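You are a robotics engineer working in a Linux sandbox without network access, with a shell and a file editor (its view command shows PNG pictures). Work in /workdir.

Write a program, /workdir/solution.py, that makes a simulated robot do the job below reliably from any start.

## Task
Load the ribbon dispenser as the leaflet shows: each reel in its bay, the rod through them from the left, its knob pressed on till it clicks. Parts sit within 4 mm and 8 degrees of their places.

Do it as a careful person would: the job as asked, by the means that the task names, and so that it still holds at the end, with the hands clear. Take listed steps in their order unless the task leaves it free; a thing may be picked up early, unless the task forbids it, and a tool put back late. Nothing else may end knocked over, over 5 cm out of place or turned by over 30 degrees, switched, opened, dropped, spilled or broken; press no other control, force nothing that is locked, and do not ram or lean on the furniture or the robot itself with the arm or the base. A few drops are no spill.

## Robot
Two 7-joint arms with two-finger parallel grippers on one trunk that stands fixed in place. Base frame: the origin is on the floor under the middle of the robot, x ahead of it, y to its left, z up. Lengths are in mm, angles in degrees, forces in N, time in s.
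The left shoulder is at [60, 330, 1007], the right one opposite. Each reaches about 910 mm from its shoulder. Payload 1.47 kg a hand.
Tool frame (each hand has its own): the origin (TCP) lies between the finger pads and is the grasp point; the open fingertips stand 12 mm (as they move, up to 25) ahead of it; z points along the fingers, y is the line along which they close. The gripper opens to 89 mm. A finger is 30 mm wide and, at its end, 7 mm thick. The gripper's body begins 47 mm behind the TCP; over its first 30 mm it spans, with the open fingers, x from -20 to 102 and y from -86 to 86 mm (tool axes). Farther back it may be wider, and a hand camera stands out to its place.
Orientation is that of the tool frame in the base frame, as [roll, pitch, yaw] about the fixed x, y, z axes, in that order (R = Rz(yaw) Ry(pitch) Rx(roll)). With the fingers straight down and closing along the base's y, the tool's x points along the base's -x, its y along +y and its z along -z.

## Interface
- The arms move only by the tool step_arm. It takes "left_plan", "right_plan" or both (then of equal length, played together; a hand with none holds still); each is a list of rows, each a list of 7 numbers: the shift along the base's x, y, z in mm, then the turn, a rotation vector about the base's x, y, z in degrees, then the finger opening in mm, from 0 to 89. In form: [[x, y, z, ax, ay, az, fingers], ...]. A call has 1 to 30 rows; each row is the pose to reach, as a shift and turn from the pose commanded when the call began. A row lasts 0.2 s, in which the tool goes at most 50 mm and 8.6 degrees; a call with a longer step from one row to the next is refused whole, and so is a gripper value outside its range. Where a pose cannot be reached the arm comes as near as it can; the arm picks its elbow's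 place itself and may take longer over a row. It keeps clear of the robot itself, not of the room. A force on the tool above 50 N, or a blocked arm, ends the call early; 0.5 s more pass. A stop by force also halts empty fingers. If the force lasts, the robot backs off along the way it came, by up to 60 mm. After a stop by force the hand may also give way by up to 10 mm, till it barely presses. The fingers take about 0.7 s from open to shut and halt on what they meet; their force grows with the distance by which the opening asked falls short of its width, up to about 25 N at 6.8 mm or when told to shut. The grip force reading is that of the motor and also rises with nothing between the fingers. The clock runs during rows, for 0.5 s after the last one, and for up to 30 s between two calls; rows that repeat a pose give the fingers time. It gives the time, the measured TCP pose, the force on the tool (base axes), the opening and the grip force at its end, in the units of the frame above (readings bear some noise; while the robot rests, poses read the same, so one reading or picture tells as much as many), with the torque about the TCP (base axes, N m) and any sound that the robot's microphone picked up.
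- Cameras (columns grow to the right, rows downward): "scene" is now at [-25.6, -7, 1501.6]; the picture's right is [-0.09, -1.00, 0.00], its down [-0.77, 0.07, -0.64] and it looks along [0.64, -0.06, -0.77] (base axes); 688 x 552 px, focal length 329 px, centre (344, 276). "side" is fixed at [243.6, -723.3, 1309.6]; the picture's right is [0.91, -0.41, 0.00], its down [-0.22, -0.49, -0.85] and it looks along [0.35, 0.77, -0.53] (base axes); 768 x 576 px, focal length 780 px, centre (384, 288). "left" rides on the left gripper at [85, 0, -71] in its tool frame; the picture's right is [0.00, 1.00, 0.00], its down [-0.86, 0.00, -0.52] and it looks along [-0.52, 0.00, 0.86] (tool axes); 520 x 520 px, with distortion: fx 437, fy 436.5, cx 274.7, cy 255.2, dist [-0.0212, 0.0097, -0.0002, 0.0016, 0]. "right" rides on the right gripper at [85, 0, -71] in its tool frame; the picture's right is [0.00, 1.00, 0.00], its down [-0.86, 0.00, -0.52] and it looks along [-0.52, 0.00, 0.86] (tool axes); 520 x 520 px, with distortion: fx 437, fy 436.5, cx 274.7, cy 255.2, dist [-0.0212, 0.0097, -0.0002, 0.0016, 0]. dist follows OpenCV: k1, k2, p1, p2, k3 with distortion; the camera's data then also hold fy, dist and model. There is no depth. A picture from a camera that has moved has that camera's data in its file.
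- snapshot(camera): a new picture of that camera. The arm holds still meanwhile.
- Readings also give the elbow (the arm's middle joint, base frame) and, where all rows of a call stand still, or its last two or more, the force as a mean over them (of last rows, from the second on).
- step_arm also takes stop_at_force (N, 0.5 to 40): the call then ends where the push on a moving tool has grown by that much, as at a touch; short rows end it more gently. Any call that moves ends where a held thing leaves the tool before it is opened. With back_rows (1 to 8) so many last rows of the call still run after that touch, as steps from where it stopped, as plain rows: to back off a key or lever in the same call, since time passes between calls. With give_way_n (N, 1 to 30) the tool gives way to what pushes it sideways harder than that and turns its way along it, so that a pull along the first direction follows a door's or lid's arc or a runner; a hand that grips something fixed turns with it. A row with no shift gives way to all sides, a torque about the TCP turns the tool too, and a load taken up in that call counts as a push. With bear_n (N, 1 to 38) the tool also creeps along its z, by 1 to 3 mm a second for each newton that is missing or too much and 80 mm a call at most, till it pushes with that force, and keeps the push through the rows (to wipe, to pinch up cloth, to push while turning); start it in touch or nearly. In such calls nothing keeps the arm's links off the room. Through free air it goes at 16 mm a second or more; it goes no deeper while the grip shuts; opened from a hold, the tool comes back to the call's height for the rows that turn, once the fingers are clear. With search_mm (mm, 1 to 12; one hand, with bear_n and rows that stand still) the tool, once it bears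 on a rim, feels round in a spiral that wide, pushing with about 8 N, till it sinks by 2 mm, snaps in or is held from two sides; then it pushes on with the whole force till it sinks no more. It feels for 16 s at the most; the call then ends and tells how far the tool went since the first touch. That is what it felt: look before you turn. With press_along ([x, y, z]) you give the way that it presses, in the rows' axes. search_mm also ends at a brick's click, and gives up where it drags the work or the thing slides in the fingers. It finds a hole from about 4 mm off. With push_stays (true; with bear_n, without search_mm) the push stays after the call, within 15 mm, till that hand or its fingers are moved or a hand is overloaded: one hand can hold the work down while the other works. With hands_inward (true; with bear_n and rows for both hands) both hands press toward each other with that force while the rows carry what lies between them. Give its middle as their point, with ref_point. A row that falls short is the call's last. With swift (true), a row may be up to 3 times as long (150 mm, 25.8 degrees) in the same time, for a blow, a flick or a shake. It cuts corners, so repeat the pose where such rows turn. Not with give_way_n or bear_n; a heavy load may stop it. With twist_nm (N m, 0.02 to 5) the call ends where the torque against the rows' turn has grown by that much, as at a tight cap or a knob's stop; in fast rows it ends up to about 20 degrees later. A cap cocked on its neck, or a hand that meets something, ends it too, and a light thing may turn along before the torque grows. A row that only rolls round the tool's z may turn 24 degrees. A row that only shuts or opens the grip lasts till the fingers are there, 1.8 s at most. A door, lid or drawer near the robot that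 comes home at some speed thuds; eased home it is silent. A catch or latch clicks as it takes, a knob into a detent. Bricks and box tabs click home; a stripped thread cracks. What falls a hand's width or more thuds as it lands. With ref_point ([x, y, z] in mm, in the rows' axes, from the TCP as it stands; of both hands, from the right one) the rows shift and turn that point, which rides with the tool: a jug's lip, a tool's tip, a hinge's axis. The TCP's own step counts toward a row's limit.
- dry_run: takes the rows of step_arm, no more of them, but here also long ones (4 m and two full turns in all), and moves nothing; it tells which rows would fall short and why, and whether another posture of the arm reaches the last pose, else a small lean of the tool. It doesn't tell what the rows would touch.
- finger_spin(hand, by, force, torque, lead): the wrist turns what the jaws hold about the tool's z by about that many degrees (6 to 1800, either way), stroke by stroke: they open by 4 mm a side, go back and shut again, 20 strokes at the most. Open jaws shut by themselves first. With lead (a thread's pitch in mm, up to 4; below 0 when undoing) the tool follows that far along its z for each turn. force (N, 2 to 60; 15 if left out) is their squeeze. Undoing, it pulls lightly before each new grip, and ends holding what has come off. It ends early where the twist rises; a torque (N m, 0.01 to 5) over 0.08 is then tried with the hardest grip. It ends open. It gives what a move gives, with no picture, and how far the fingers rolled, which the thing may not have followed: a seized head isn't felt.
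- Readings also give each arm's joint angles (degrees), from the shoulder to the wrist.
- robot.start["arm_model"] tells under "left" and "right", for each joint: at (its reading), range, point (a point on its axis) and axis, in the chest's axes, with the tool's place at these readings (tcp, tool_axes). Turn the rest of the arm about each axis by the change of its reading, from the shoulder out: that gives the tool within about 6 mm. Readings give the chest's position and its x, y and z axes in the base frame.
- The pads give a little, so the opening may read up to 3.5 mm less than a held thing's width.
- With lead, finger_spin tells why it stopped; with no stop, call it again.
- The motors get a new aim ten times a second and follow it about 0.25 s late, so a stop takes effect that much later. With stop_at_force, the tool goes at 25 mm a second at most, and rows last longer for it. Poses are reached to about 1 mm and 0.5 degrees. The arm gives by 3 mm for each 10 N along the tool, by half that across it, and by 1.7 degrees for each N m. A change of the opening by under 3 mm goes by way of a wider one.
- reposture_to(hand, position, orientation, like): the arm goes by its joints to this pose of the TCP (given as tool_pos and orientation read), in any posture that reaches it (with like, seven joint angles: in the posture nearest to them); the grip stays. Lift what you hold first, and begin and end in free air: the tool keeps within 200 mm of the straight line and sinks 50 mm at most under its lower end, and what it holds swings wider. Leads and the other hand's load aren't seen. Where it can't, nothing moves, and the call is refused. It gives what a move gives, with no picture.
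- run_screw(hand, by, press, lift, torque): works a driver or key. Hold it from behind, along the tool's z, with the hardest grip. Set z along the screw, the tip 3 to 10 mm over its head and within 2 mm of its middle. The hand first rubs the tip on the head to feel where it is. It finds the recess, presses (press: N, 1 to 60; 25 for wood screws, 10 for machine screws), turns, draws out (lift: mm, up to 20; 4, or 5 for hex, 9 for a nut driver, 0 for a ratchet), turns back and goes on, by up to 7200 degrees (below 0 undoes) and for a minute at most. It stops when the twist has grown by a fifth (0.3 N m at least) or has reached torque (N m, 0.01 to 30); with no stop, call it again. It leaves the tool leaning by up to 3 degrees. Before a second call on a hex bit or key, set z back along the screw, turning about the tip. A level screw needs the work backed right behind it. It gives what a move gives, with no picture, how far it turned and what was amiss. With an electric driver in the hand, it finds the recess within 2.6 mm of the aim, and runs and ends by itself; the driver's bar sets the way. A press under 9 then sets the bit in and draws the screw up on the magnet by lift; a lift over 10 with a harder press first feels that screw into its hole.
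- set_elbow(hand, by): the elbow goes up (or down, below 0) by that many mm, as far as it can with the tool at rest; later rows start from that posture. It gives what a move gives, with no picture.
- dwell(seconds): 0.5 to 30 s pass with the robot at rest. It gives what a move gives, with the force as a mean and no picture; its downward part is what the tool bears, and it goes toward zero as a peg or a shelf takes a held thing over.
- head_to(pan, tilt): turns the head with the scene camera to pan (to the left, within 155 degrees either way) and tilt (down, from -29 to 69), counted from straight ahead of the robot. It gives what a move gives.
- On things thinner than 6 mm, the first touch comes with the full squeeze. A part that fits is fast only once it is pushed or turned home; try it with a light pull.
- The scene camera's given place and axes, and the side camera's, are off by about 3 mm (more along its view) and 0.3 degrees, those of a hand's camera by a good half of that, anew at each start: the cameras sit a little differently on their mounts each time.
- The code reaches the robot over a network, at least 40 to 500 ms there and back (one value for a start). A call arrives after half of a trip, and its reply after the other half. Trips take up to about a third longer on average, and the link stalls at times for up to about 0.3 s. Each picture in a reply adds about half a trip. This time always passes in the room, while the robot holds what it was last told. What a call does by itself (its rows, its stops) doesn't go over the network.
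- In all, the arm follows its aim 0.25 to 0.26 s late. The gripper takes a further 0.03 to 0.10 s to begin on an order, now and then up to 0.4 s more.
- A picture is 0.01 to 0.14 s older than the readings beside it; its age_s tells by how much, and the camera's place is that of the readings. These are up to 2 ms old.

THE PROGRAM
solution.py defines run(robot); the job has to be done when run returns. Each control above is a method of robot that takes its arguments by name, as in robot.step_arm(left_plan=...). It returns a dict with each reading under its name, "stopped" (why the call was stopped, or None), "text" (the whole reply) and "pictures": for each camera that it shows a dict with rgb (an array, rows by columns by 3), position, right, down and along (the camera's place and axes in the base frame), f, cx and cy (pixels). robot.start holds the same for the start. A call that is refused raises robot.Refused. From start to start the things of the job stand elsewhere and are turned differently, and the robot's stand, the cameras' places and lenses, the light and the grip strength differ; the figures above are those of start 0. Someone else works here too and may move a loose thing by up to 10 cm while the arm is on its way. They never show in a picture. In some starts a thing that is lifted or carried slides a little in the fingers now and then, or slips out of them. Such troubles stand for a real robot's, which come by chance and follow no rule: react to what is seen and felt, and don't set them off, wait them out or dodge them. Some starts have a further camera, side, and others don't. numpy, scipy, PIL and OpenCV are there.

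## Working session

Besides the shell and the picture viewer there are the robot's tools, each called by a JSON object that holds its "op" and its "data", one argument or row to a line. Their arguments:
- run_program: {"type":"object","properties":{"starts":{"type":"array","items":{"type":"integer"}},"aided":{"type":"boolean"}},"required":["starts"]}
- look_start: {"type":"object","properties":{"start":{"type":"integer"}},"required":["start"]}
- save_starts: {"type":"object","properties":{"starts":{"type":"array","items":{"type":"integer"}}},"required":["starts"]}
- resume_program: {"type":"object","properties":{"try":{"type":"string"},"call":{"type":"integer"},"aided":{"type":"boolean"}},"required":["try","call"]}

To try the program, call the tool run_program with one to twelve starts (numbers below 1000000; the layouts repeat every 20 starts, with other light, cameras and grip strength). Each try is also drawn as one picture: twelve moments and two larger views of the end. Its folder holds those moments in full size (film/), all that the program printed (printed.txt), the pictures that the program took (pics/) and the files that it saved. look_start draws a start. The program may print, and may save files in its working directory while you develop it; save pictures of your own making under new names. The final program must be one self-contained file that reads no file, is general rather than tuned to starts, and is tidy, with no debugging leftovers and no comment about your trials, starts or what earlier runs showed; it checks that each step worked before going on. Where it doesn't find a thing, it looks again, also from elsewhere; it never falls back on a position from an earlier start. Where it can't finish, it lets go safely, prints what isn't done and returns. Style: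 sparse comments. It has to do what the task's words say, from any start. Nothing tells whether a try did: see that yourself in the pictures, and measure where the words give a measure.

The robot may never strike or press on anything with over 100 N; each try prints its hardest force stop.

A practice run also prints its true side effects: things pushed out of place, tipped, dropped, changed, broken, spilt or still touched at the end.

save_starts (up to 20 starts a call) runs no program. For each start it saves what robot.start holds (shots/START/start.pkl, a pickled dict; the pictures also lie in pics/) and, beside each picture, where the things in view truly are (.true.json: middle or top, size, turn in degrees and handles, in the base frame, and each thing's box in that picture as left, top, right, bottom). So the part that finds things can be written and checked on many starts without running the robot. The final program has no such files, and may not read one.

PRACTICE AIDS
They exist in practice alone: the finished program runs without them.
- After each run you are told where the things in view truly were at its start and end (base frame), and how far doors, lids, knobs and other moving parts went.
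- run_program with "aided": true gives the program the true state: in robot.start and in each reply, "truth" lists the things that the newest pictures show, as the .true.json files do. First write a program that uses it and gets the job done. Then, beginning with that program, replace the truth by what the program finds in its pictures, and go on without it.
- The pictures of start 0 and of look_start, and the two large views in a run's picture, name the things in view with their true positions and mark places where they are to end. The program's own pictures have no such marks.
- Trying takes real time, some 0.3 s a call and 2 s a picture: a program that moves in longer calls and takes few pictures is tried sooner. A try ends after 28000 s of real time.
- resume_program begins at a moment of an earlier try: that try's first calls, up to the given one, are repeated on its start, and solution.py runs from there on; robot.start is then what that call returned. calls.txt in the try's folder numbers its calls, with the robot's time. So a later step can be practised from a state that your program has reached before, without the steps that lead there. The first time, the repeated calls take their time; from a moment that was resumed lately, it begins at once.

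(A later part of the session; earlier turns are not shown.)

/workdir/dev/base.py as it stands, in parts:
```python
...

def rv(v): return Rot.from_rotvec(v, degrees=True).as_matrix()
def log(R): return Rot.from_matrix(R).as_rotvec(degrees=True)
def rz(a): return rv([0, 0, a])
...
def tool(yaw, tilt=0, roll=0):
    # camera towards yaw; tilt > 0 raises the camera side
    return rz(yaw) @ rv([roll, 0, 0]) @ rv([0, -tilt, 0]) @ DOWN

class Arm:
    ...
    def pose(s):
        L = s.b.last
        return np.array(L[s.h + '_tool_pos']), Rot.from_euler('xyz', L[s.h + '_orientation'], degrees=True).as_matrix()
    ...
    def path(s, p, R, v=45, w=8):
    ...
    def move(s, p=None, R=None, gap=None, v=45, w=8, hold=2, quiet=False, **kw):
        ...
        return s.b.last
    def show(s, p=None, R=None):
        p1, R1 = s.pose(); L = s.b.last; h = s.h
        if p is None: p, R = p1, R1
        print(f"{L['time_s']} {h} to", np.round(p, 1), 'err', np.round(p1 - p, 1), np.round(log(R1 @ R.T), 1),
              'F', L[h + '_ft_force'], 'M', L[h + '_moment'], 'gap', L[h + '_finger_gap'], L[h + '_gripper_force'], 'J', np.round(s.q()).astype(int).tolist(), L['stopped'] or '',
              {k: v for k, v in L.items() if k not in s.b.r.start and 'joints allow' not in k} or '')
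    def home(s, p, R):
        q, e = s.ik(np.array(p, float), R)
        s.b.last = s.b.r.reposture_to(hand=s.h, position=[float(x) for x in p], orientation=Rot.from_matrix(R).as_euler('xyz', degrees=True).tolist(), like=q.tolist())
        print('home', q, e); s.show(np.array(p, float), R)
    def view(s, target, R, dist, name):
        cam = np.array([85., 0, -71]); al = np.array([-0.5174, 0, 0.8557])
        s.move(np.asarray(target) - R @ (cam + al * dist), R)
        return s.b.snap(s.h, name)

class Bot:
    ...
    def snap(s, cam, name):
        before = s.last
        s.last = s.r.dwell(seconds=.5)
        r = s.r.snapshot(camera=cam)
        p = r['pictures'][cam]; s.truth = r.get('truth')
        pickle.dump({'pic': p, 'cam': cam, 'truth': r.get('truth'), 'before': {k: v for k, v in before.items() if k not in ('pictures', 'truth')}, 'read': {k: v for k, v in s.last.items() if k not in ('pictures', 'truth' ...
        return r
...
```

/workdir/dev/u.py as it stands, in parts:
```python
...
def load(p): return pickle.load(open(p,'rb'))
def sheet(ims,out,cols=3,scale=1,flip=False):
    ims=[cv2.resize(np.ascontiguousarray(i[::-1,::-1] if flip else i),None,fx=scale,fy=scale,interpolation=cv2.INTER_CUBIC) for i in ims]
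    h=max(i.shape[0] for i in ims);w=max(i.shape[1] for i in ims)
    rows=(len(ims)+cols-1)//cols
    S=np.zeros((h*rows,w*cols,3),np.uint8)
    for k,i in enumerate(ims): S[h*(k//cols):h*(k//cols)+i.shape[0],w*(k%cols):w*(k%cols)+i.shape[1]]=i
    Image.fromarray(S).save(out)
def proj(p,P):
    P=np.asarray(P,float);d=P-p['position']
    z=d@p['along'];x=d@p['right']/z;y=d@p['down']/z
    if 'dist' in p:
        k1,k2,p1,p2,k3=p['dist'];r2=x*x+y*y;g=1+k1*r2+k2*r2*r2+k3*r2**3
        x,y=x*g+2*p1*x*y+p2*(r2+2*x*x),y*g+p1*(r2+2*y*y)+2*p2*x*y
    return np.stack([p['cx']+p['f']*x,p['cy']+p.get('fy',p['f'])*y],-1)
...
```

```bash
cd /workdir; cat > dev/p1_geom.py <<'E'
import cv2
import numpy as np
from scipy.spatial import ConvexHull
from scipy.spatial.transform import Rotation

X, Y, Z = np.eye(3)


def turn(v):
    return Rotation.from_rotvec(v, degrees=True).as_matrix()


def angles(R):
    return Rotation.from_matrix(R).as_rotvec(degrees=True)


def wrap(a):
    return (a + 180) % 360 - 180


def unit(v):
    return v / (np.linalg.norm(v, axis=-1, keepdims=True) + 1e-9)


def heading(v):
    return np.degrees(np.arctan2(v[1], v[0]))


def swing(a, b):
    """The least rotation that takes direction a to direction b."""
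    n = np.cross(a, b)
    return turn(unit(n) * np.degrees(np.arctan2(np.linalg.norm(n), a @ b)))


class Pose:
    def __init__(self, p=(0, 0, 0), R=np.eye(3)):
        self.p, self.R = np.array(p, float), np.array(R, float)

    def __matmul__(self, other):
        if isinstance(other, Pose):
            return Pose(self @ other.p, self.R @ other.R)
        return np.asarray(other, float) @ self.R.T + self.p

    def __add__(self, shift):
        return Pose(self.p + shift, self.R)

    def inv(self):
        return Pose(-self.p @ self.R, self.R.T)

    @property
    def axis(self):
        return self.R[:, 0]

    @property
    def yaw(self):
        return heading(self.axis)


def flat(p, yaw):
    return Pose(p, turn(yaw * Z))


class Shape:
    """Convex solids, with points along the edges that a camera can see on them."""

    def __init__(self, step=2.0):
        self.step = step
        self.solids, self.cones, self.skin = [], [], []
        self.points, self.tangents = np.zeros((0, 3)), np.zeros((0, 3))
        self.corners = np.zeros((0, 3))

    def add(self, points, tangents):
        self.points = np.r_[self.points, points]
        self.tangents = np.r_[self.tangents, np.broadcast_to(tangents, points.shape)]

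    def spread(self, a, b):
        n = max(1, int(np.linalg.norm(b - a) / self.step + 0.3))
        return a + np.outer((np.arange(n) + 0.5) / n, b - a)

    def line(self, a, b):
        a, b = np.array(a, float), np.array(b, float)
        self.add(self.spread(a, b), unit(b - a))

    def ring(self, x, r, z=0.0, n=None):
        n = n or int(6.3 * r / self.step) + 6
        t = np.arange(n) * 2 * np.pi / n
        c, s = np.cos(t), np.sin(t)
        return np.c_[np.full(n, x), r * c, z + r * s], np.c_[0 * t, -s, c]

    def solid(self, corners):
        self.solids.append(np.unique(ConvexHull(corners).equations.round(5), axis=0))
        self.corners = np.r_[self.corners, corners]

    def prism(self, x0, x1, outline, edges=True):
        a, b = (np.c_[np.full(len(outline), x), outline] for x in (x0, x1))
        self.solid(np.r_[a, b])
        for i in range(len(outline) if edges else 0):
            self.line(a[i - 1], a[i])
            self.line(b[i - 1], b[i])
            self.line(a[i], b[i])

    def box(self, x0, x1, y0, y1, z0, z1, edges=True):
        self.prism(x0, x1, [(y0, z0), (y1, z0), (y1, z1), (y0, z1)], edges)

    def lathe(self, profile, rings):
        self.solid(np.vstack([self.ring(x, r, n=20)[0] for x, r in profile]))
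        self.cones += list(zip(profile, profile[1:]))
        for i in rings:
            self.add(*self.ring(*profile[i]))

    def edges(self, eye):
        """Fixed edges, and the outlines of round surfaces as seen from eye."""
        points, tangents = [self.points], [self.tangents]
        for (x0, r0), (x1, r1) in self.cones:
            c = (r0 + (eye[0] - x0) * (r1 - r0) / (x1 - x0)) / (np.hypot(eye[1], eye[2]) + 1e-9)
            if abs(c) < 1:
                for t in np.arctan2(eye[2], eye[1]) + np.array([-1, 1]) * np.arccos(c):
                    out = np.array([0, np.cos(t), np.sin(t)])
                    a, b = x0 * X + r0 * out, x1 * X + r1 * out
                    points.append(self.spread(a, b))
                    tangents.append(np.broadcast_to(unit(b - a), points[-1].shape))
        return np.vstack(points), np.vstack(tangents)

    def hides(self, eye, points, grow=-0.25):
        hidden = np.zeros(len(points), bool)
        for planes in self.solids:
            start = planes[:, :3] @ eye + planes[:, 3] - grow
            rate = (points - eye) @ planes[:, :3].T + 1e-9
            t = -start / rate
            enter = np.where(rate < 0, t, 0).max(1)
            leave = np.where(rate > 0, t, 1).min(1)
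            hidden |= enter < leave
        return hidden
E
cat > dev/fitdims.py <<'E'
import sys; sys.path.insert(0,'dev')
from u import *
from p1_geom import *
np.set_printoptions(suppress=True,linewidth=200,precision=2)
def feat(rgb):
    f=np.log(rgb.astype(np.float32)+20); l=f.mean(2)
    return cv2.GaussianBlur(np.dstack([l,2*(f[...,0]-f[...,1]),1.5*(f[...,2]-(f[...,0]+f[...,1])/2)]),(0,0),.6)
class V:
    def __init__(s,f):
        d=load(f); s.pic=p=d['pic']; s.cam=d['cam']; s.F=feat(p['rgb']); s.name=f
        R=np.c_[p['right'],p['down'],p['along']]; U,_,W=np.linalg.svd(R); s.given=Pose(p['position'],U@W)
    def px(s,C,P):
        q=C.inv()@P; p=dict(s.pic,position=np.zeros(3),right=X,down=Y,along=Z); return proj(p,q)
def search(v,uv,n,L):
    d=np.arange(-L-1,L+1.01,.5); t=np.c_[-n[:,1],n[:,0]]
    prof=0
    for k in(-1.5,0,1.5):
        m=(uv[:,None]+d[None,:,None]*n[:,None]+k*t[:,None]).astype(np.float32)
        prof=prof+cv2.remap(v.F,m[...,0],m[...,1],cv2.INTER_CUBIC,borderMode=cv2.BORDER_REPLICATE)/3
    g=np.linalg.norm(prof[:,2:]-prof[:,:-2],axis=2); d=d[1:-1]
    pk=(g[:,1:-1]>=g[:,:-2])&(g[:,1:-1]>g[:,2:])
    sc=np.where(pk,g[:,1:-1]*np.exp(-.5*(d[1:-1]/(L*.6))**2),0); i=sc.argmax(1)+1; r=np.arange(len(i))
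    a,b,c=g[r,i-1],g[r,i],g[r,i+1]
    off=d[i]+.5*np.clip(.5*(a-c)/(a-2*b+c-1e-9),-.5,.5)
    return off,np.where(sc.max(1)>0,b,0)
from scipy.optimize import least_squares
def solve(views,build,par,free,sched=(8,5,3,3,2,2),out=None,fixn=None):
    # build(par) -> list of (shape,pose)
    par=dict(par)
    def cam(v,P): return v.given@Pose([P[v.cam+k] for k in 'xyz'],turn([P[v.cam+k] for k in 'abc']))
    for L in sched:
        obs=[]
        bodies=build(par)
        for v in views:
            C=cam(v,par)
            for bi,(sh,T) in enumerate(bodies):
                P,Tn=sh.edges(T.inv()@C.p); W=T@P
                ok=np.ones(len(P),bool)
                for s2,T2 in bodies: ok&=~s2.hides(T2.inv()@C.p,T2.inv()@W)
                uv=v.px(C,W); t=v.px(C,T@(P+Tn*.1))-uv; n=unit(np.c_[-t[:,1],t[:,0]])
                ok&=(uv.min(1)>5)&(uv.max(1)<515)&~((uv[:,1]>320)&(abs(uv[:,0]-275)>140))&(W[:,2]>741)
                idx=np.flatnonzero(ok)
                if len(idx)==0: continue
                off,st=search(v,uv[idx],n[idx],L); k=st>.025
                obs.append((v,bi,idx[k],(uv[idx]+off[:,None]*n[idx])[k],n[idx][k],np.sqrt(np.minimum(st[k]/.1,1)),P))
        names=list(free); x0=np.array([par[k] for k in names])
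        def res(x):
            P=dict(par,**dict(zip(names,x))); B=build(P); r=[]
            for v,bi,idx,m,n,w,P0 in obs:
                C=cam(v,P); sh,T=B[bi]; Q=sh.edges(T.inv()@C.p)[0]
                if len(Q)!=len(P0) or abs(Q-P0).max()>4: Q=P0
                r.append(w*((v.px(C,T@Q[idx])-m)*n).sum(1))
            return np.concatenate(r+[(x-x0)*.3])
        s=least_squares(res,x0,loss='cauchy',f_scale=L/5,max_nfev=5,x_scale=1.,diff_step=None)
        par.update(zip(names,s.x)); print(L,len(s.fun),np.median(abs(s.fun)).round(3))
    print({k:round(float(par[k]),2) for k in names})
    if out:
        ims=[];B=build(par)
        for v,bi,idx,m,n,w,P0 in obs:
            if not hasattr(v,'im'): v.im=cv2.resize(v.pic['rgb'],None,fx=3,fy=3,interpolation=cv2.INTER_CUBIC); v.uv=[]
            uv=v.px(cam(v,par),B[bi][1]@P0[idx]); v.uv.append(uv)
            for q in uv: cv2.circle(v.im,tuple(np.round(q*3+1).astype(int).tolist()),1,(0,0,255),-1)
        for v in views:
            c=(np.vstack(v.uv).min(0)+np.vstack(v.uv).max(0))*1.5; a=np.clip(c-out[1]//2,0,1560-out[1]).astype(int)
            ims.append(v.im[a[1]:a[1]+out[1],a[0]:a[0]+out[1]]); del v.im
        sheet(ims[:out[2]*2],out[0],out[2])
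    return par
class Fixed(Shape):
    # sample counts stay the same while sizes are being fitted
    counts={}
    def __init__(s,key,step=2.): super().__init__(step); s.key=key; s.i=0
    def spread(s,a,b):
        if s.i is None: n=max(2,int(round(np.linalg.norm(b-a)/12))*4)
        else:
            s.i+=1; n=s.counts.setdefault((s.key,s.i),max(1,int(np.linalg.norm(b-a)/s.step)))
        return a+np.outer((np.arange(n)+.5)/n,b-a)
    def ring(s,x,r,z=0.,n=None):
        s.i+=1; return super().ring(x,r,z,n or s.counts.setdefault((s.key,s.i),int(6.3*r/s.step)+6))
    def edges(s,eye): s.i=None; return super().edges(eye)
CAM={h+k:0. for h in('left','right') for k in 'xyzabc'}
E
cat > dev/fit1.py <<'E'
from fitdims import *
def build(p):
    s=Fixed('s',3)
    s.box(-p['L'],p['L'],-p['W'],p['W'],0,p['B'])
    for g in(-1,1):
        s.box(g*p['wi'],g*p['wo'],-p['wy'],p['wy'],p['B'],p['H'])
        s.prism(-p['rx'],p['rx'],[(g*p['r0'],p['B']),(g*p['r1'],p['B']),(g*p['r1'],p['rz']),(g*p['r2'],p['rz']),(g*p['r0'],p['rl'])])
        for x in(p['wi'],p['wo']): s.add(*s.ring(g*x,p['hr'],p['hz']))
    for d in(p['d1'],p['d2']): s.box(d-p['t'],d+p['t'],-p['dy'],p['dy'],p['B'],p['dz'])
    return [(s,flat([p['x'],p['y'],p['z']],p['yaw']))]
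par=dict(CAM,x=578,y=-90,z=740,yaw=-67,L=68,W=42,B=12,wi=44.5,wo=54.5,wy=20,H=66,rx=44,r0=7,r1=31,r2=27,rz=34,rl=19.5,hr=5,hz=51.5,d1=-22.5,d2=16.3,t=1.2,dy=29.5,dz=37.5)
views=[V(f'runs/004_start0/{n}.pkl') for n in 'R0 R3 R4 L0 L2 L4 R1 R2 R5 L1 L3'.split()]
par=solve(views,build,par,list(CAM)+['x','y','z','yaw'],sched=(10,6,4))
par=solve(views,build,par,[k for k in par if k!='z'],sched=(5,4,3,2,2),out=('v/a.png',660,3))
pickle.dump(par,open('dev/par1.pkl','wb'))
E
time python3 dev/fit1.py
```

```text
10 7103 1.598
6 7712 1.026
4 7579 0.866
{'leftx': 4.02, 'lefty': -2.17, 'leftz': -3.24, 'lefta': -0.15, 'leftb': -0.62, 'leftc': -0.62, 'rightx': -0.6, 'righty': 0.82, 'rightz': -2.21, 'righta': -0.45, 'rightb': 0.35, 'rightc': -0.36, 'x': 578.03, 'y': -89.86, 'z': 741.9, 'yaw': -66.72}
5 7677 0.635
4 7803 0.588
3 7709 0.54
2 7391 0.479
2 7355 0.459
{'leftx': 3.0, 'lefty': -3.56, 'leftz': -2.56, 'lefta': -0.41, 'leftb': -0.46, 'leftc': -0.41, 'rightx': -0.43, 'righty': 1.39, 'rightz': -1.8, 'righta': -0.23, 'rightb': 0.33, 'rightc': -0.23, 'x': 578.02, 'y': -89.74, 'yaw': -66.86, 'L': 68.23, 'W': 42.24, 'B': 10.76, 'wi': 44.62, 'wo': 54.23, 'wy': 19.56, 'H': 65.44, 'rx': 44.46, 'r0': 9.13, 'r1': 30.13, 'r2': 26.08, 'rz': 33.09, 'rl': 19.18, 'hr': 4.02, 'hz': 52.0, 'd1': -22.22, 'd2': 16.86, 't': 1.55, 'dy': 30.04, 'dz': 37.26}
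real	0m18.526s
user	0m21.654s
sys	0m0.328s
```

View /workdir/v/a.png

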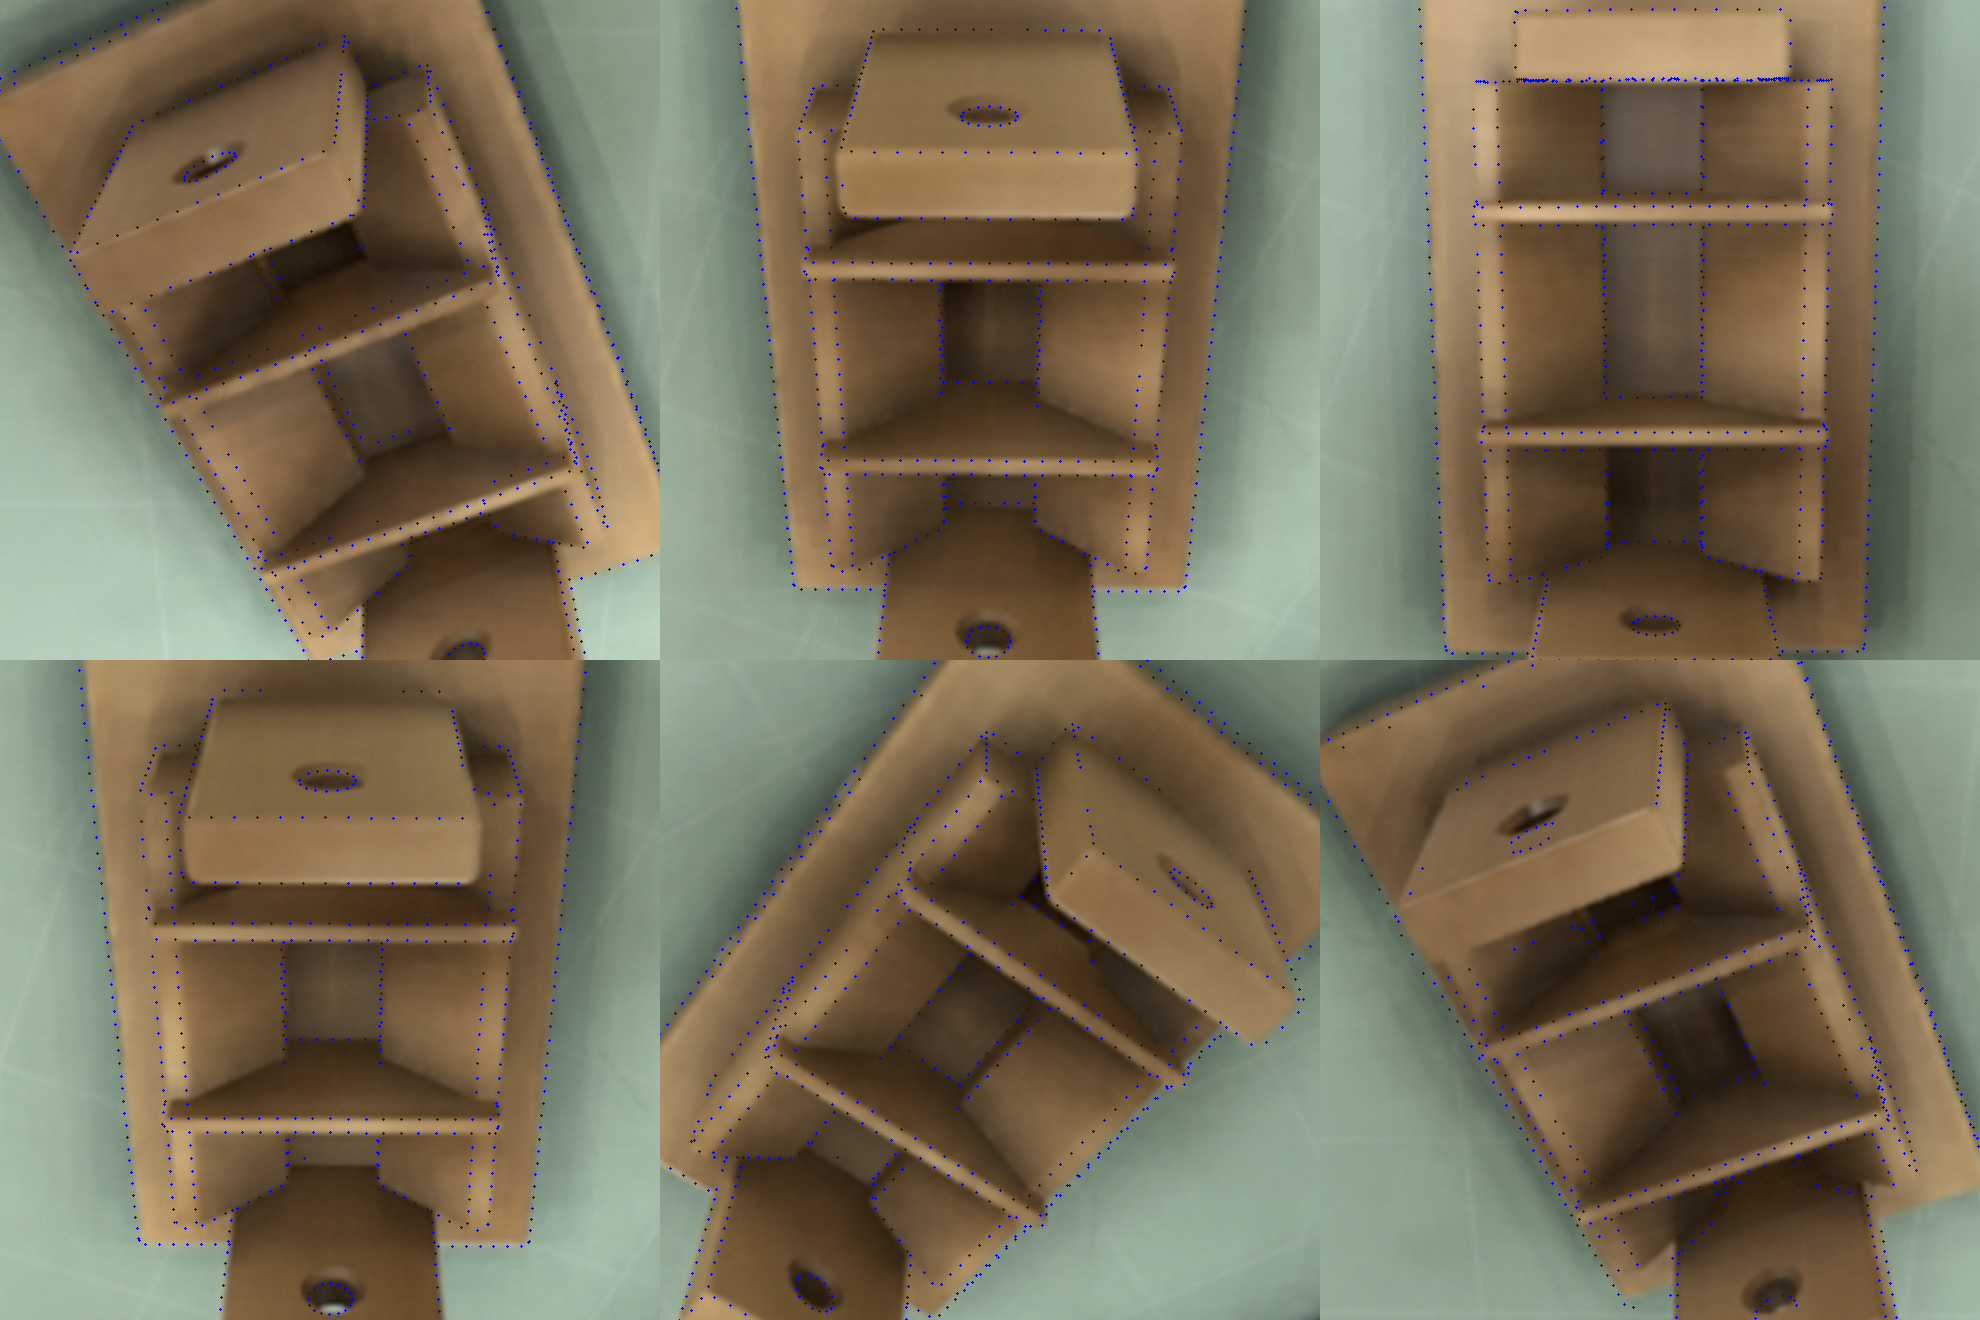

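```bash
cd /workdir; python3 - <<'E'
s=open('dev/fitdims.py').read()
s=s.replace("turn([P[v.cam+k] for k in 'abc']))","turn([P[v.cam+k] for k in 'abc']))+np.array([P.get(v.cam+k,0) for k in 'XYZ'])")
open('dev/fitdims.py','w').write(s)
s=open('dev/fit1.py').read()
s=s[:s.index('par=dict')]+'''par=dict(CAM,x=578,y=-90,z=740,yaw=-67,L=68,W=42,B=12,wi=44.5,wo=54.5,wy=20,H=68,rx=44.5,r0=9,r1=30,r2=26,rz=35,rl=20.5,hr=5.5,hz=53,d1=-22.3,d2=16.7,t=1.3,dy=30,dz=39,leftX=0,leftY=0,leftZ=0)
if __name__=='__main__':
  views=[V(f'runs/004_start0/{n}.pkl') for n in 'R0 R3 R4 L0 L2 L4 R1 R2 R5 L1 L3'.split()]
  for v in views:
    print(v.name); solve([v],build,par,['x','y','z','yaw'],sched=(14,10,6,4,3))
  par=solve(views,build,par,list(CAM)+['x','y','yaw','leftX','leftY'],sched=(16,12,10,8,6,4))
  par=solve(views,build,par,[k for k in par if k not in ('z',)],sched=(5,4,3,2,2),out=('v/a.png',600,3))
  pickle.dump(par,open('dev/par1.pkl','wb'))
'''
open('dev/fit1.py','w').write(s)
E
time python3 dev/fit1.py | grep -v '^\(14\|10\|6\|4\) '
```

```text
runs/004_start0/R0.pkl
3 660 0.535
{'x': 579.2, 'y': -90.68, 'z': 737.37, 'yaw': -67.21}
runs/004_start0/R3.pkl
3 616 0.376
{'x': 576.4, 'y': -88.49, 'z': 738.2, 'yaw': -67.21}
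runs/004_start0/R4.pkl
3 698 0.418
{'x': 576.21, 'y': -88.16, 'z': 738.34, 'yaw': -67.19}
runs/004_start0/L0.pkl
3 605 0.356
{'x': 578.55, 'y': -92.89, 'z': 738.8, 'yaw': -67.12}
runs/004_start0/L2.pkl
3 685 0.449
{'x': 580.15, 'y': -92.71, 'z': 738.14, 'yaw': -67.16}
runs/004_start0/L4.pkl
3 661 0.473
{'x': 579.82, 'y': -89.21, 'z': 738.15, 'yaw': -67.09}
runs/004_start0/R1.pkl
3 635 0.469
{'x': 579.21, 'y': -90.0, 'z': 736.67, 'yaw': -67.18}
runs/004_start0/R2.pkl
3 665 0.539
{'x': 577.18, 'y': -89.89, 'z': 736.98, 'yaw': -67.11}
runs/004_start0/R5.pkl
3 682 0.44
{'x': 577.41, 'y': -87.61, 'z': 737.03, 'yaw': -67.15}
runs/004_start0/L1.pkl
3 656 0.419
{'x': 578.44, 'y': -92.61, 'z': 738.05, 'yaw': -67.15}
runs/004_start0/L3.pkl
3 648 0.706
{'x': 581.15, 'y': -91.09, 'z': 737.96, 'yaw': -67.18}
16 7352 1.568
12 7404 0.905
8 7396 0.723
{'leftx': 0.35, 'lefty': -0.59, 'leftz': -2.42, 'lefta': 0.03, 'leftb': 0.15, 'leftc': -0.31, 'rightx': 0.14, 'righty': 2.03, 'rightz': -1.64, 'righta': -0.05, 'rightb': 0.24, 'rightc': -0.35, 'x': 578.04, 'y': -89.31, 'yaw': -66.78, 'leftX': -0.79, 'leftY': 1.65}
5 7339 0.37
3 7277 0.314
2 7124 0.297
2 7108 0.295
{'leftx': 1.0, 'lefty': -1.83, 'leftz': -2.21, 'lefta': -0.23, 'leftb': -0.01, 'leftc': -0.07, 'rightx': 1.04, 'righty': 0.69, 'rightz': -0.53, 'righta': -0.24, 'rightb': 0.01, 'rightc': -0.11, 'x': 577.95, 'y': -89.33, 'yaw': -67.07, 'L': 68.35, 'W': 42.19, 'B': 11.54, 'wi': 44.6, 'wo': 54.25, 'wy': 19.67, 'H': 66.2, 'rx': 44.3, 'r0': 9.09, 'r1': 30.07, 'r2': 26.05, 'rz': 34.1, 'rl': 20.29, 'hr': 5.68, 'hz': 50.41, 'd1': -23.26, 'd2': 15.37, 't': 1.52, 'dy': 29.8, 'dz': 40.4, 'leftX': -0.85, 'leftY': 1.72, 'leftZ': -0.77}
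real	0m36.972s
user	0m41.726s
sys	0m0.294s
```

```bash
cd /workdir; python3 - <<'E'
s=open('dev/fitdims.py').read()
s=s.replace("s.given=Pose(p['position'],U@W)","s.given=Pose(p['position'],U@W); r=d['read']; s.tool=Pose(r[s.cam+'_tool_pos'],Rotation.from_euler('xyz',r[s.cam+'_orientation'],degrees=True).as_matrix()); s.given.p-={'left':np.array([.3,-1.1,.6]),'right':np.array([-.35,.62,-.62])}[s.cam]")
open('dev/fitdims.py','w').write(s)
E
cat > dev/fit2.py <<'E'
from fit1 import *
par=load('dev/par1.pkl'); par.update(leftX=0,leftY=0,leftZ=0,x=577.7,y=-89.9,d1=-22.5,d2=16.3,dz=39,hz=51.5)
views=[V(f'runs/004_start0/{n}.pkl') for n in 'L3 R2 R5 L2 R4 R1 R0 R3 L0 L4 L1'.split()]
par=solve(views,build,par,[k for k in par if k not in ('z',)],sched=(5,4,3,3,2,2),out=('v/a.png',640,3))
pickle.dump(par,open('dev/par2.pkl','wb'))
E
python3 dev/fit2.py
```

```text
5 7128 0.541
4 7254 0.412
3 7205 0.311
3 7178 0.31
2 7033 0.296
2 6913 0.289
{'leftx': 1.0, 'lefty': -1.77, 'leftz': -2.35, 'lefta': -0.23, 'leftb': -0.01, 'leftc': -0.06, 'rightx': 1.01, 'righty': 0.71, 'rightz': -0.6, 'righta': -0.23, 'rightb': 0.02, 'rightc': -0.09, 'x': 578.3, 'y': -89.95, 'yaw': -67.07, 'L': 68.38, 'W': 42.21, 'B': 12.11, 'wi': 44.61, 'wo': 54.26, 'wy': 19.67, 'H': 66.82, 'rx': 44.31, 'r0': 9.09, 'r1': 30.08, 'r2': 26.06, 'rz': 34.7, 'rl': 20.89, 'hr': 5.68, 'hz': 51.03, 'd1': -23.27, 'd2': 15.38, 't': 1.52, 'dy': 29.77, 'dz': 41.02, 'leftX': -0.2, 'leftY': 0.0, 'leftZ': 0.35}
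```

View /workdir/v/a.png

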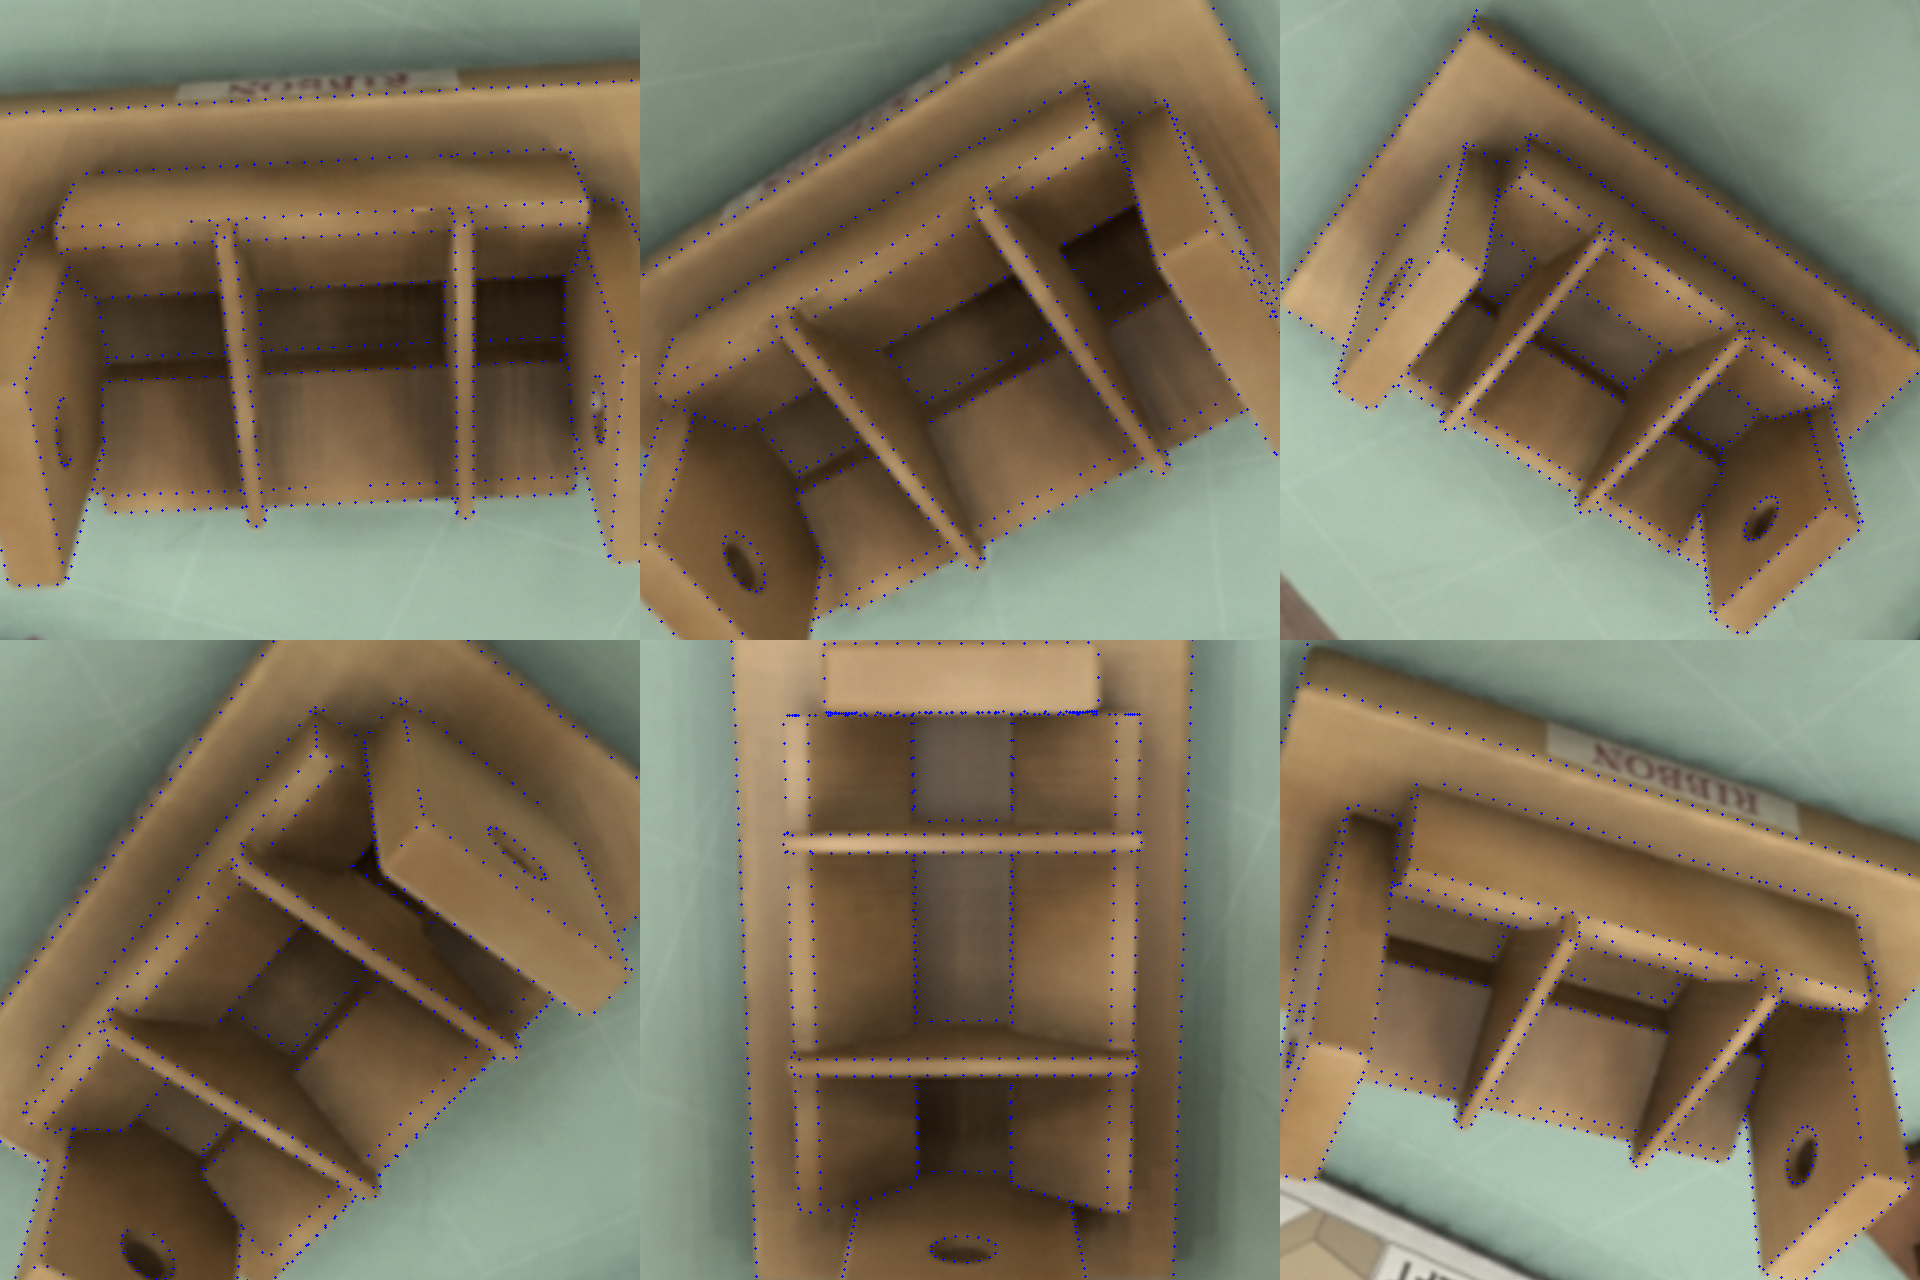

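```bash
cd /workdir; cat > dev/fit3.py <<'E'
from fitdims import *
p2=load('dev/par2.pkl'); cam={k:p2[k] for k in CAM}
def reel(key,w,p):
    s=Fixed(key,2.5); h=w/2+p['dw']
    for g in(-1,1):
        s.lathe(sorted([(g*h,p['R']),(g*(h-p['ft']),p['R'])]),[0,1])
        for r in('l0','l1','bore'): s.add(*s.ring(g*h,p[r]))
    s.lathe([(-h+p['ft'],p['r']),(h-p['ft'],p['r'])],[0,1])
    return s
def build(p): return [(reel(k,w,p),flat([p[k+'x'],p[k+'y'],p[k+'z']],p[k+'yaw'])) for k,w in(('p',34),('r',18),('v',26))]
par=dict(cam,px=531,py=-323,pz=776.5,pyaw=34,rx=588,ry=-284,rz=776.5,ryaw=34,vx=635,vy=-252,vz=776.5,vyaw=34,dw=0,R=27,ft=1.6,r=24.5,l0=9,l1=16,bore=6)
views=[V(f'runs/004_start0/cr{n}.pkl') for n in (0,1,2,3,4)]
par=solve(views,build,par,[k for k in par if k not in CAM],sched=(6,4,3,2,2),out=('v/a.png',900,2))
def build(p):
    s=Fixed('rod',2); 
    s.lathe([(-p['hl'],p['hr2']),(-p['hl']+p['hc'],p['hr']),(-p['hc'],p['hr']),(0,p['hr2'])],[0,3])
    s.lathe([(0,p['sr']),(p['sl']-p['tl'],p['sr']),(p['sl'],p['tr'])],[2])
    k=Fixed('knob',1.5)
    k.lathe([(-p['kl'],p['kr2']),(-p['kl']+p['kc'],p['kr']),(p['kl']-p['kc'],p['kr']),(p['kl'],p['kr2'])],[0,1,2,3])
    k.add(*k.ring(p['kl'],p['kh']))
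    return [(s,flat([p['x'],p['y'],p['z']],p['yaw'])),(k,flat([p['kx'],p['ky'],p['kz']],p['kyaw']))]
par=dict(cam,x=549+51*.225,y=133+51*.974,z=765.5,yaw=-103,hl=24,hr=11,hr2=8.5,hc=2.5,sr=4,sl=126,tl=8,tr=1.8,kx=592,ky=78,kz=763.5,kyaw=77,kl=12,kr=11,kr2=8.5,kc=2.5,kh=5)
views=[V(f'runs/004_start0/kn{n}.pkl') for n in (0,1,2,4,3)]
par=solve(views,build,par,[k for k in par if k not in CAM],sched=(6,4,3,2,2),out=('v/b.png',900,2))
E
python3 dev/fit3.py | grep '{'; python3 -c "
from PIL import Image
a=Image.open('/workdir/v/a.png');b=Image.open('/workdir/v/b.png')
c=Image.new('RGB',(1800,1800));c.paste(a.crop((0,900,1800,1800)),(0,0));c.paste(b.crop((0,0,1800,900)),(0,900));c.resize((1500,1500)).save('/workdir/v/c.png')"
```

```text
{'px': 530.94, 'py': -323.05, 'pz': 776.27, 'pyaw': 34.23, 'rx': 587.35, 'ry': -284.72, 'rz': 775.7, 'ryaw': 33.91, 'vx': 634.84, 'vy': -252.36, 'vz': 775.83, 'vyaw': 34.2, 'dw': -0.35, 'R': 26.84, 'ft': 0.06, 'r': 24.42, 'l0': 8.5, 'l1': 16.26, 'bore': 5.58}
{'x': 560.14, 'y': 183.29, 'z': 765.55, 'yaw': -102.69, 'hl': 24.6, 'hr': 11.27, 'hr2': 7.77, 'hc': 3.33, 'sr': 4.13, 'sl': 126.8, 'tl': 6.25, 'tr': 1.78, 'kx': 591.92, 'ky': 77.68, 'kz': 762.65, 'kyaw': 77.32, 'kl': 11.93, 'kr': 11.2, 'kr2': 8.36, 'kc': 3.06, 'kh': 5.22}
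```

View /workdir/v/c.png

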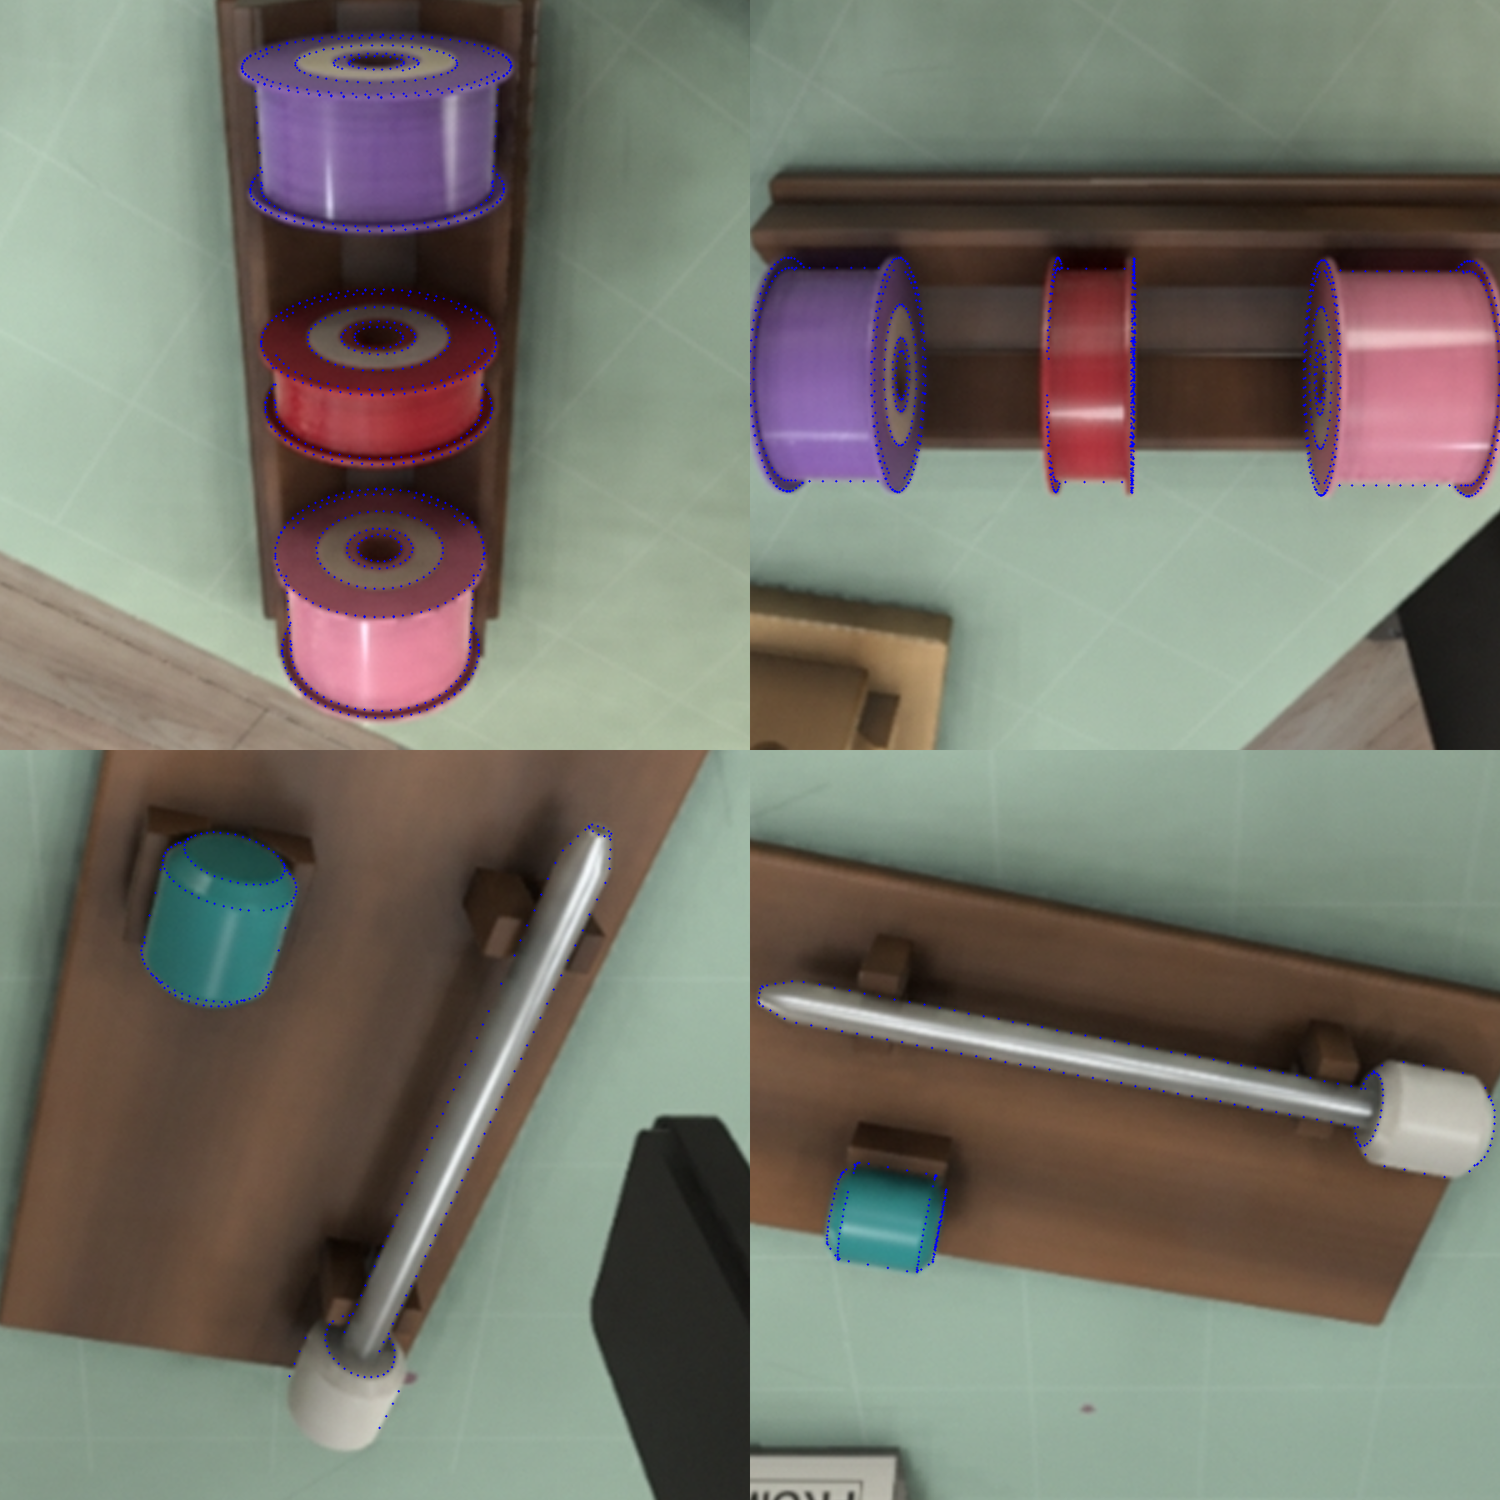

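```bash
cd /workdir; python3 - <<'E'
s=open('dev/base.py').read()
s=s.replace("""        print(f"{L['time_s']} {h} to",""","""        print(f"{L['time_s']} {h} to",""").replace("""'F', L[h + '_ft_force'],""","""'F', L.get(h + '_mean force', L[h + '_ft_force']),""").replace("'joints allow' not in k} or '')","'joints allow' not in k and 'mean' not in k} or '', file=LOG, flush=True)")
s=s.replace("def rv(v)","LOG = open('log.txt', 'w')\ndef rv(v)")
s=s.replace("    def show(s,","""    def fine(s, p, R, tol=.5):
        s.move(p, R)
        for i in range(5):
            p1, R1 = s.pose(); e = np.array(p) - p1; a = log(R @ R1.T)
            if abs(e).max() < tol and abs(a).max() < .2: break
            s.b.last = s.b.r.step_arm(**{s.h + '_plan': [[*map(float, e * .7), *map(float, a * .7), s.gap]]})
        s.show(np.array(p), R)
    def show(s,""")
open('dev/base.py','w').write(s)
E
cat dev/base.py > solution.py; cat >> solution.py <<'E'

def run(robot):
    b = Bot(robot); L, R = b.L, b.R
    Z = np.array([0, 0, 1.])
    c, sy = b.T('ribbon dispenser stand'); kn, _ = b.T('rod knob'); rod, _ = b.T('dispenser rod'); cr, cy = b.T('spool cradle')
    reels = [b.T('satin ribbon reel', w)[0] for w in (18, 34, 26)]
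    L.home([400, 400, 1050], tool(-60))
    R.home([400, -400, 1050], tool(60))
    c = np.array([578.2, -89.9, 740])
    R.move(c + 140 * Z, tool(113)); R.fine(c + 42 * Z, tool(113)); R.move(gap=0, hold=6); b.snap('right', 'st_held')
    R.move(c + 60 * Z, hold=6); print('weight', file=LOG)
    R.move(hold=8)
    S = np.array([570, -80, 740.])
    R.move(S + 60 * Z, tool(90)); R.fine(S + 46 * Z, tool(90)); R.move(S + 38 * Z, v=2, stop_at_force=3); R.move(gap=89, hold=4); R.move(S + 140 * Z)
    R.view(S + 30 * Z, tool(90), 230, 'st_placed'); print(b.T('ribbon dispenser stand'), file=LOG)
    for k, (p, x) in enumerate(zip(reels, (-34.6, -4, 30.6))):
        R.move(p + 110 * Z, tool(34), gap=75); R.fine(p + 16 * Z, tool(34)); R.move(gap=0, hold=6); R.move(p + 90 * Z, hold=6)
        q = S + [0, -x, 52]
        R.move(q + 65 * Z, tool(90)); b.snap('right', f'hover{k}')
        R.fine(q + 45 * Z, tool(90), .4); b.snap('right', f'low{k}')
        R.move(q + 10 * Z, v=3, stop_at_force=3); R.move(hold=5); b.snap('right', f'seat{k}'); R.move(gap=75, hold=4); R.move(q + 100 * Z)
        b.snap('right', f'done{k}'); print([(t['centre'], t['yaw']) for t in b.truth if 'ribbon' in t['name']], file=LOG)
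    R.view(S + 40 * Z, tool(-135), 230, 'full0')
    R.view(S + 40 * Z, tool(-90), 230, 'full1')
    R.move([450, -350, 950], tool(-90))
    # knob to the table
    a = rz(-103)[:, 0]; Rk = tool(-103)
    kn = np.array([591.9, 77.7, 763.7])
    L.move(kn + 110 * Z, Rk, gap=50); L.fine(kn + 20 * Z, Rk); L.move(gap=0, hold=6); L.move(kn + 120 * Z, hold=6); b.snap('left', 'knob_heldL')
    K = np.array([530, -210, 751.])
    L.move(K + 130 * Z, tool(-90)); L.move(K + 30 * Z); L.move(K + 15 * Z, v=2, stop_at_force=3); L.move(gap=50, hold=4); L.move(K + 130 * Z); b.snap('left', 'knob_put')
    print(b.T('rod knob'), file=LOG)
    sh = np.array([560.14, 183.29, 766.])
    Rr = tool(-103, 20); g = sh - 17 * a - 15 * Rr[:, 2]
    L.move(g + 110 * Z, Rr); L.fine(g, Rr); L.move(gap=0, hold=6); L.move(g + 70 * Z, hold=6); b.snap('left', 'rod_held')
    Rr = tool(-90, 20); g = S + [0, 54.4 + 17, 52] - 15 * Rr[:, 2]
    L.move(g + [0, 140, 30], Rr); L.fine(g + [0, 135, 0], Rr, .4); b.snap('left', 'rod_pre')
    R.view(S + [0, 65, 52], tool(150, -15), 200, 'rod_obs')
    R.view(S + [0, 65, 52], tool(160, -30), 220, 'rod_obs2')
    print([(t['name'], t['centre'], t['yaw'], t['tilt']) for t in b.truth if 'r' in t['name'][:12]], file=LOG)
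E
```

```text
(no output)
```

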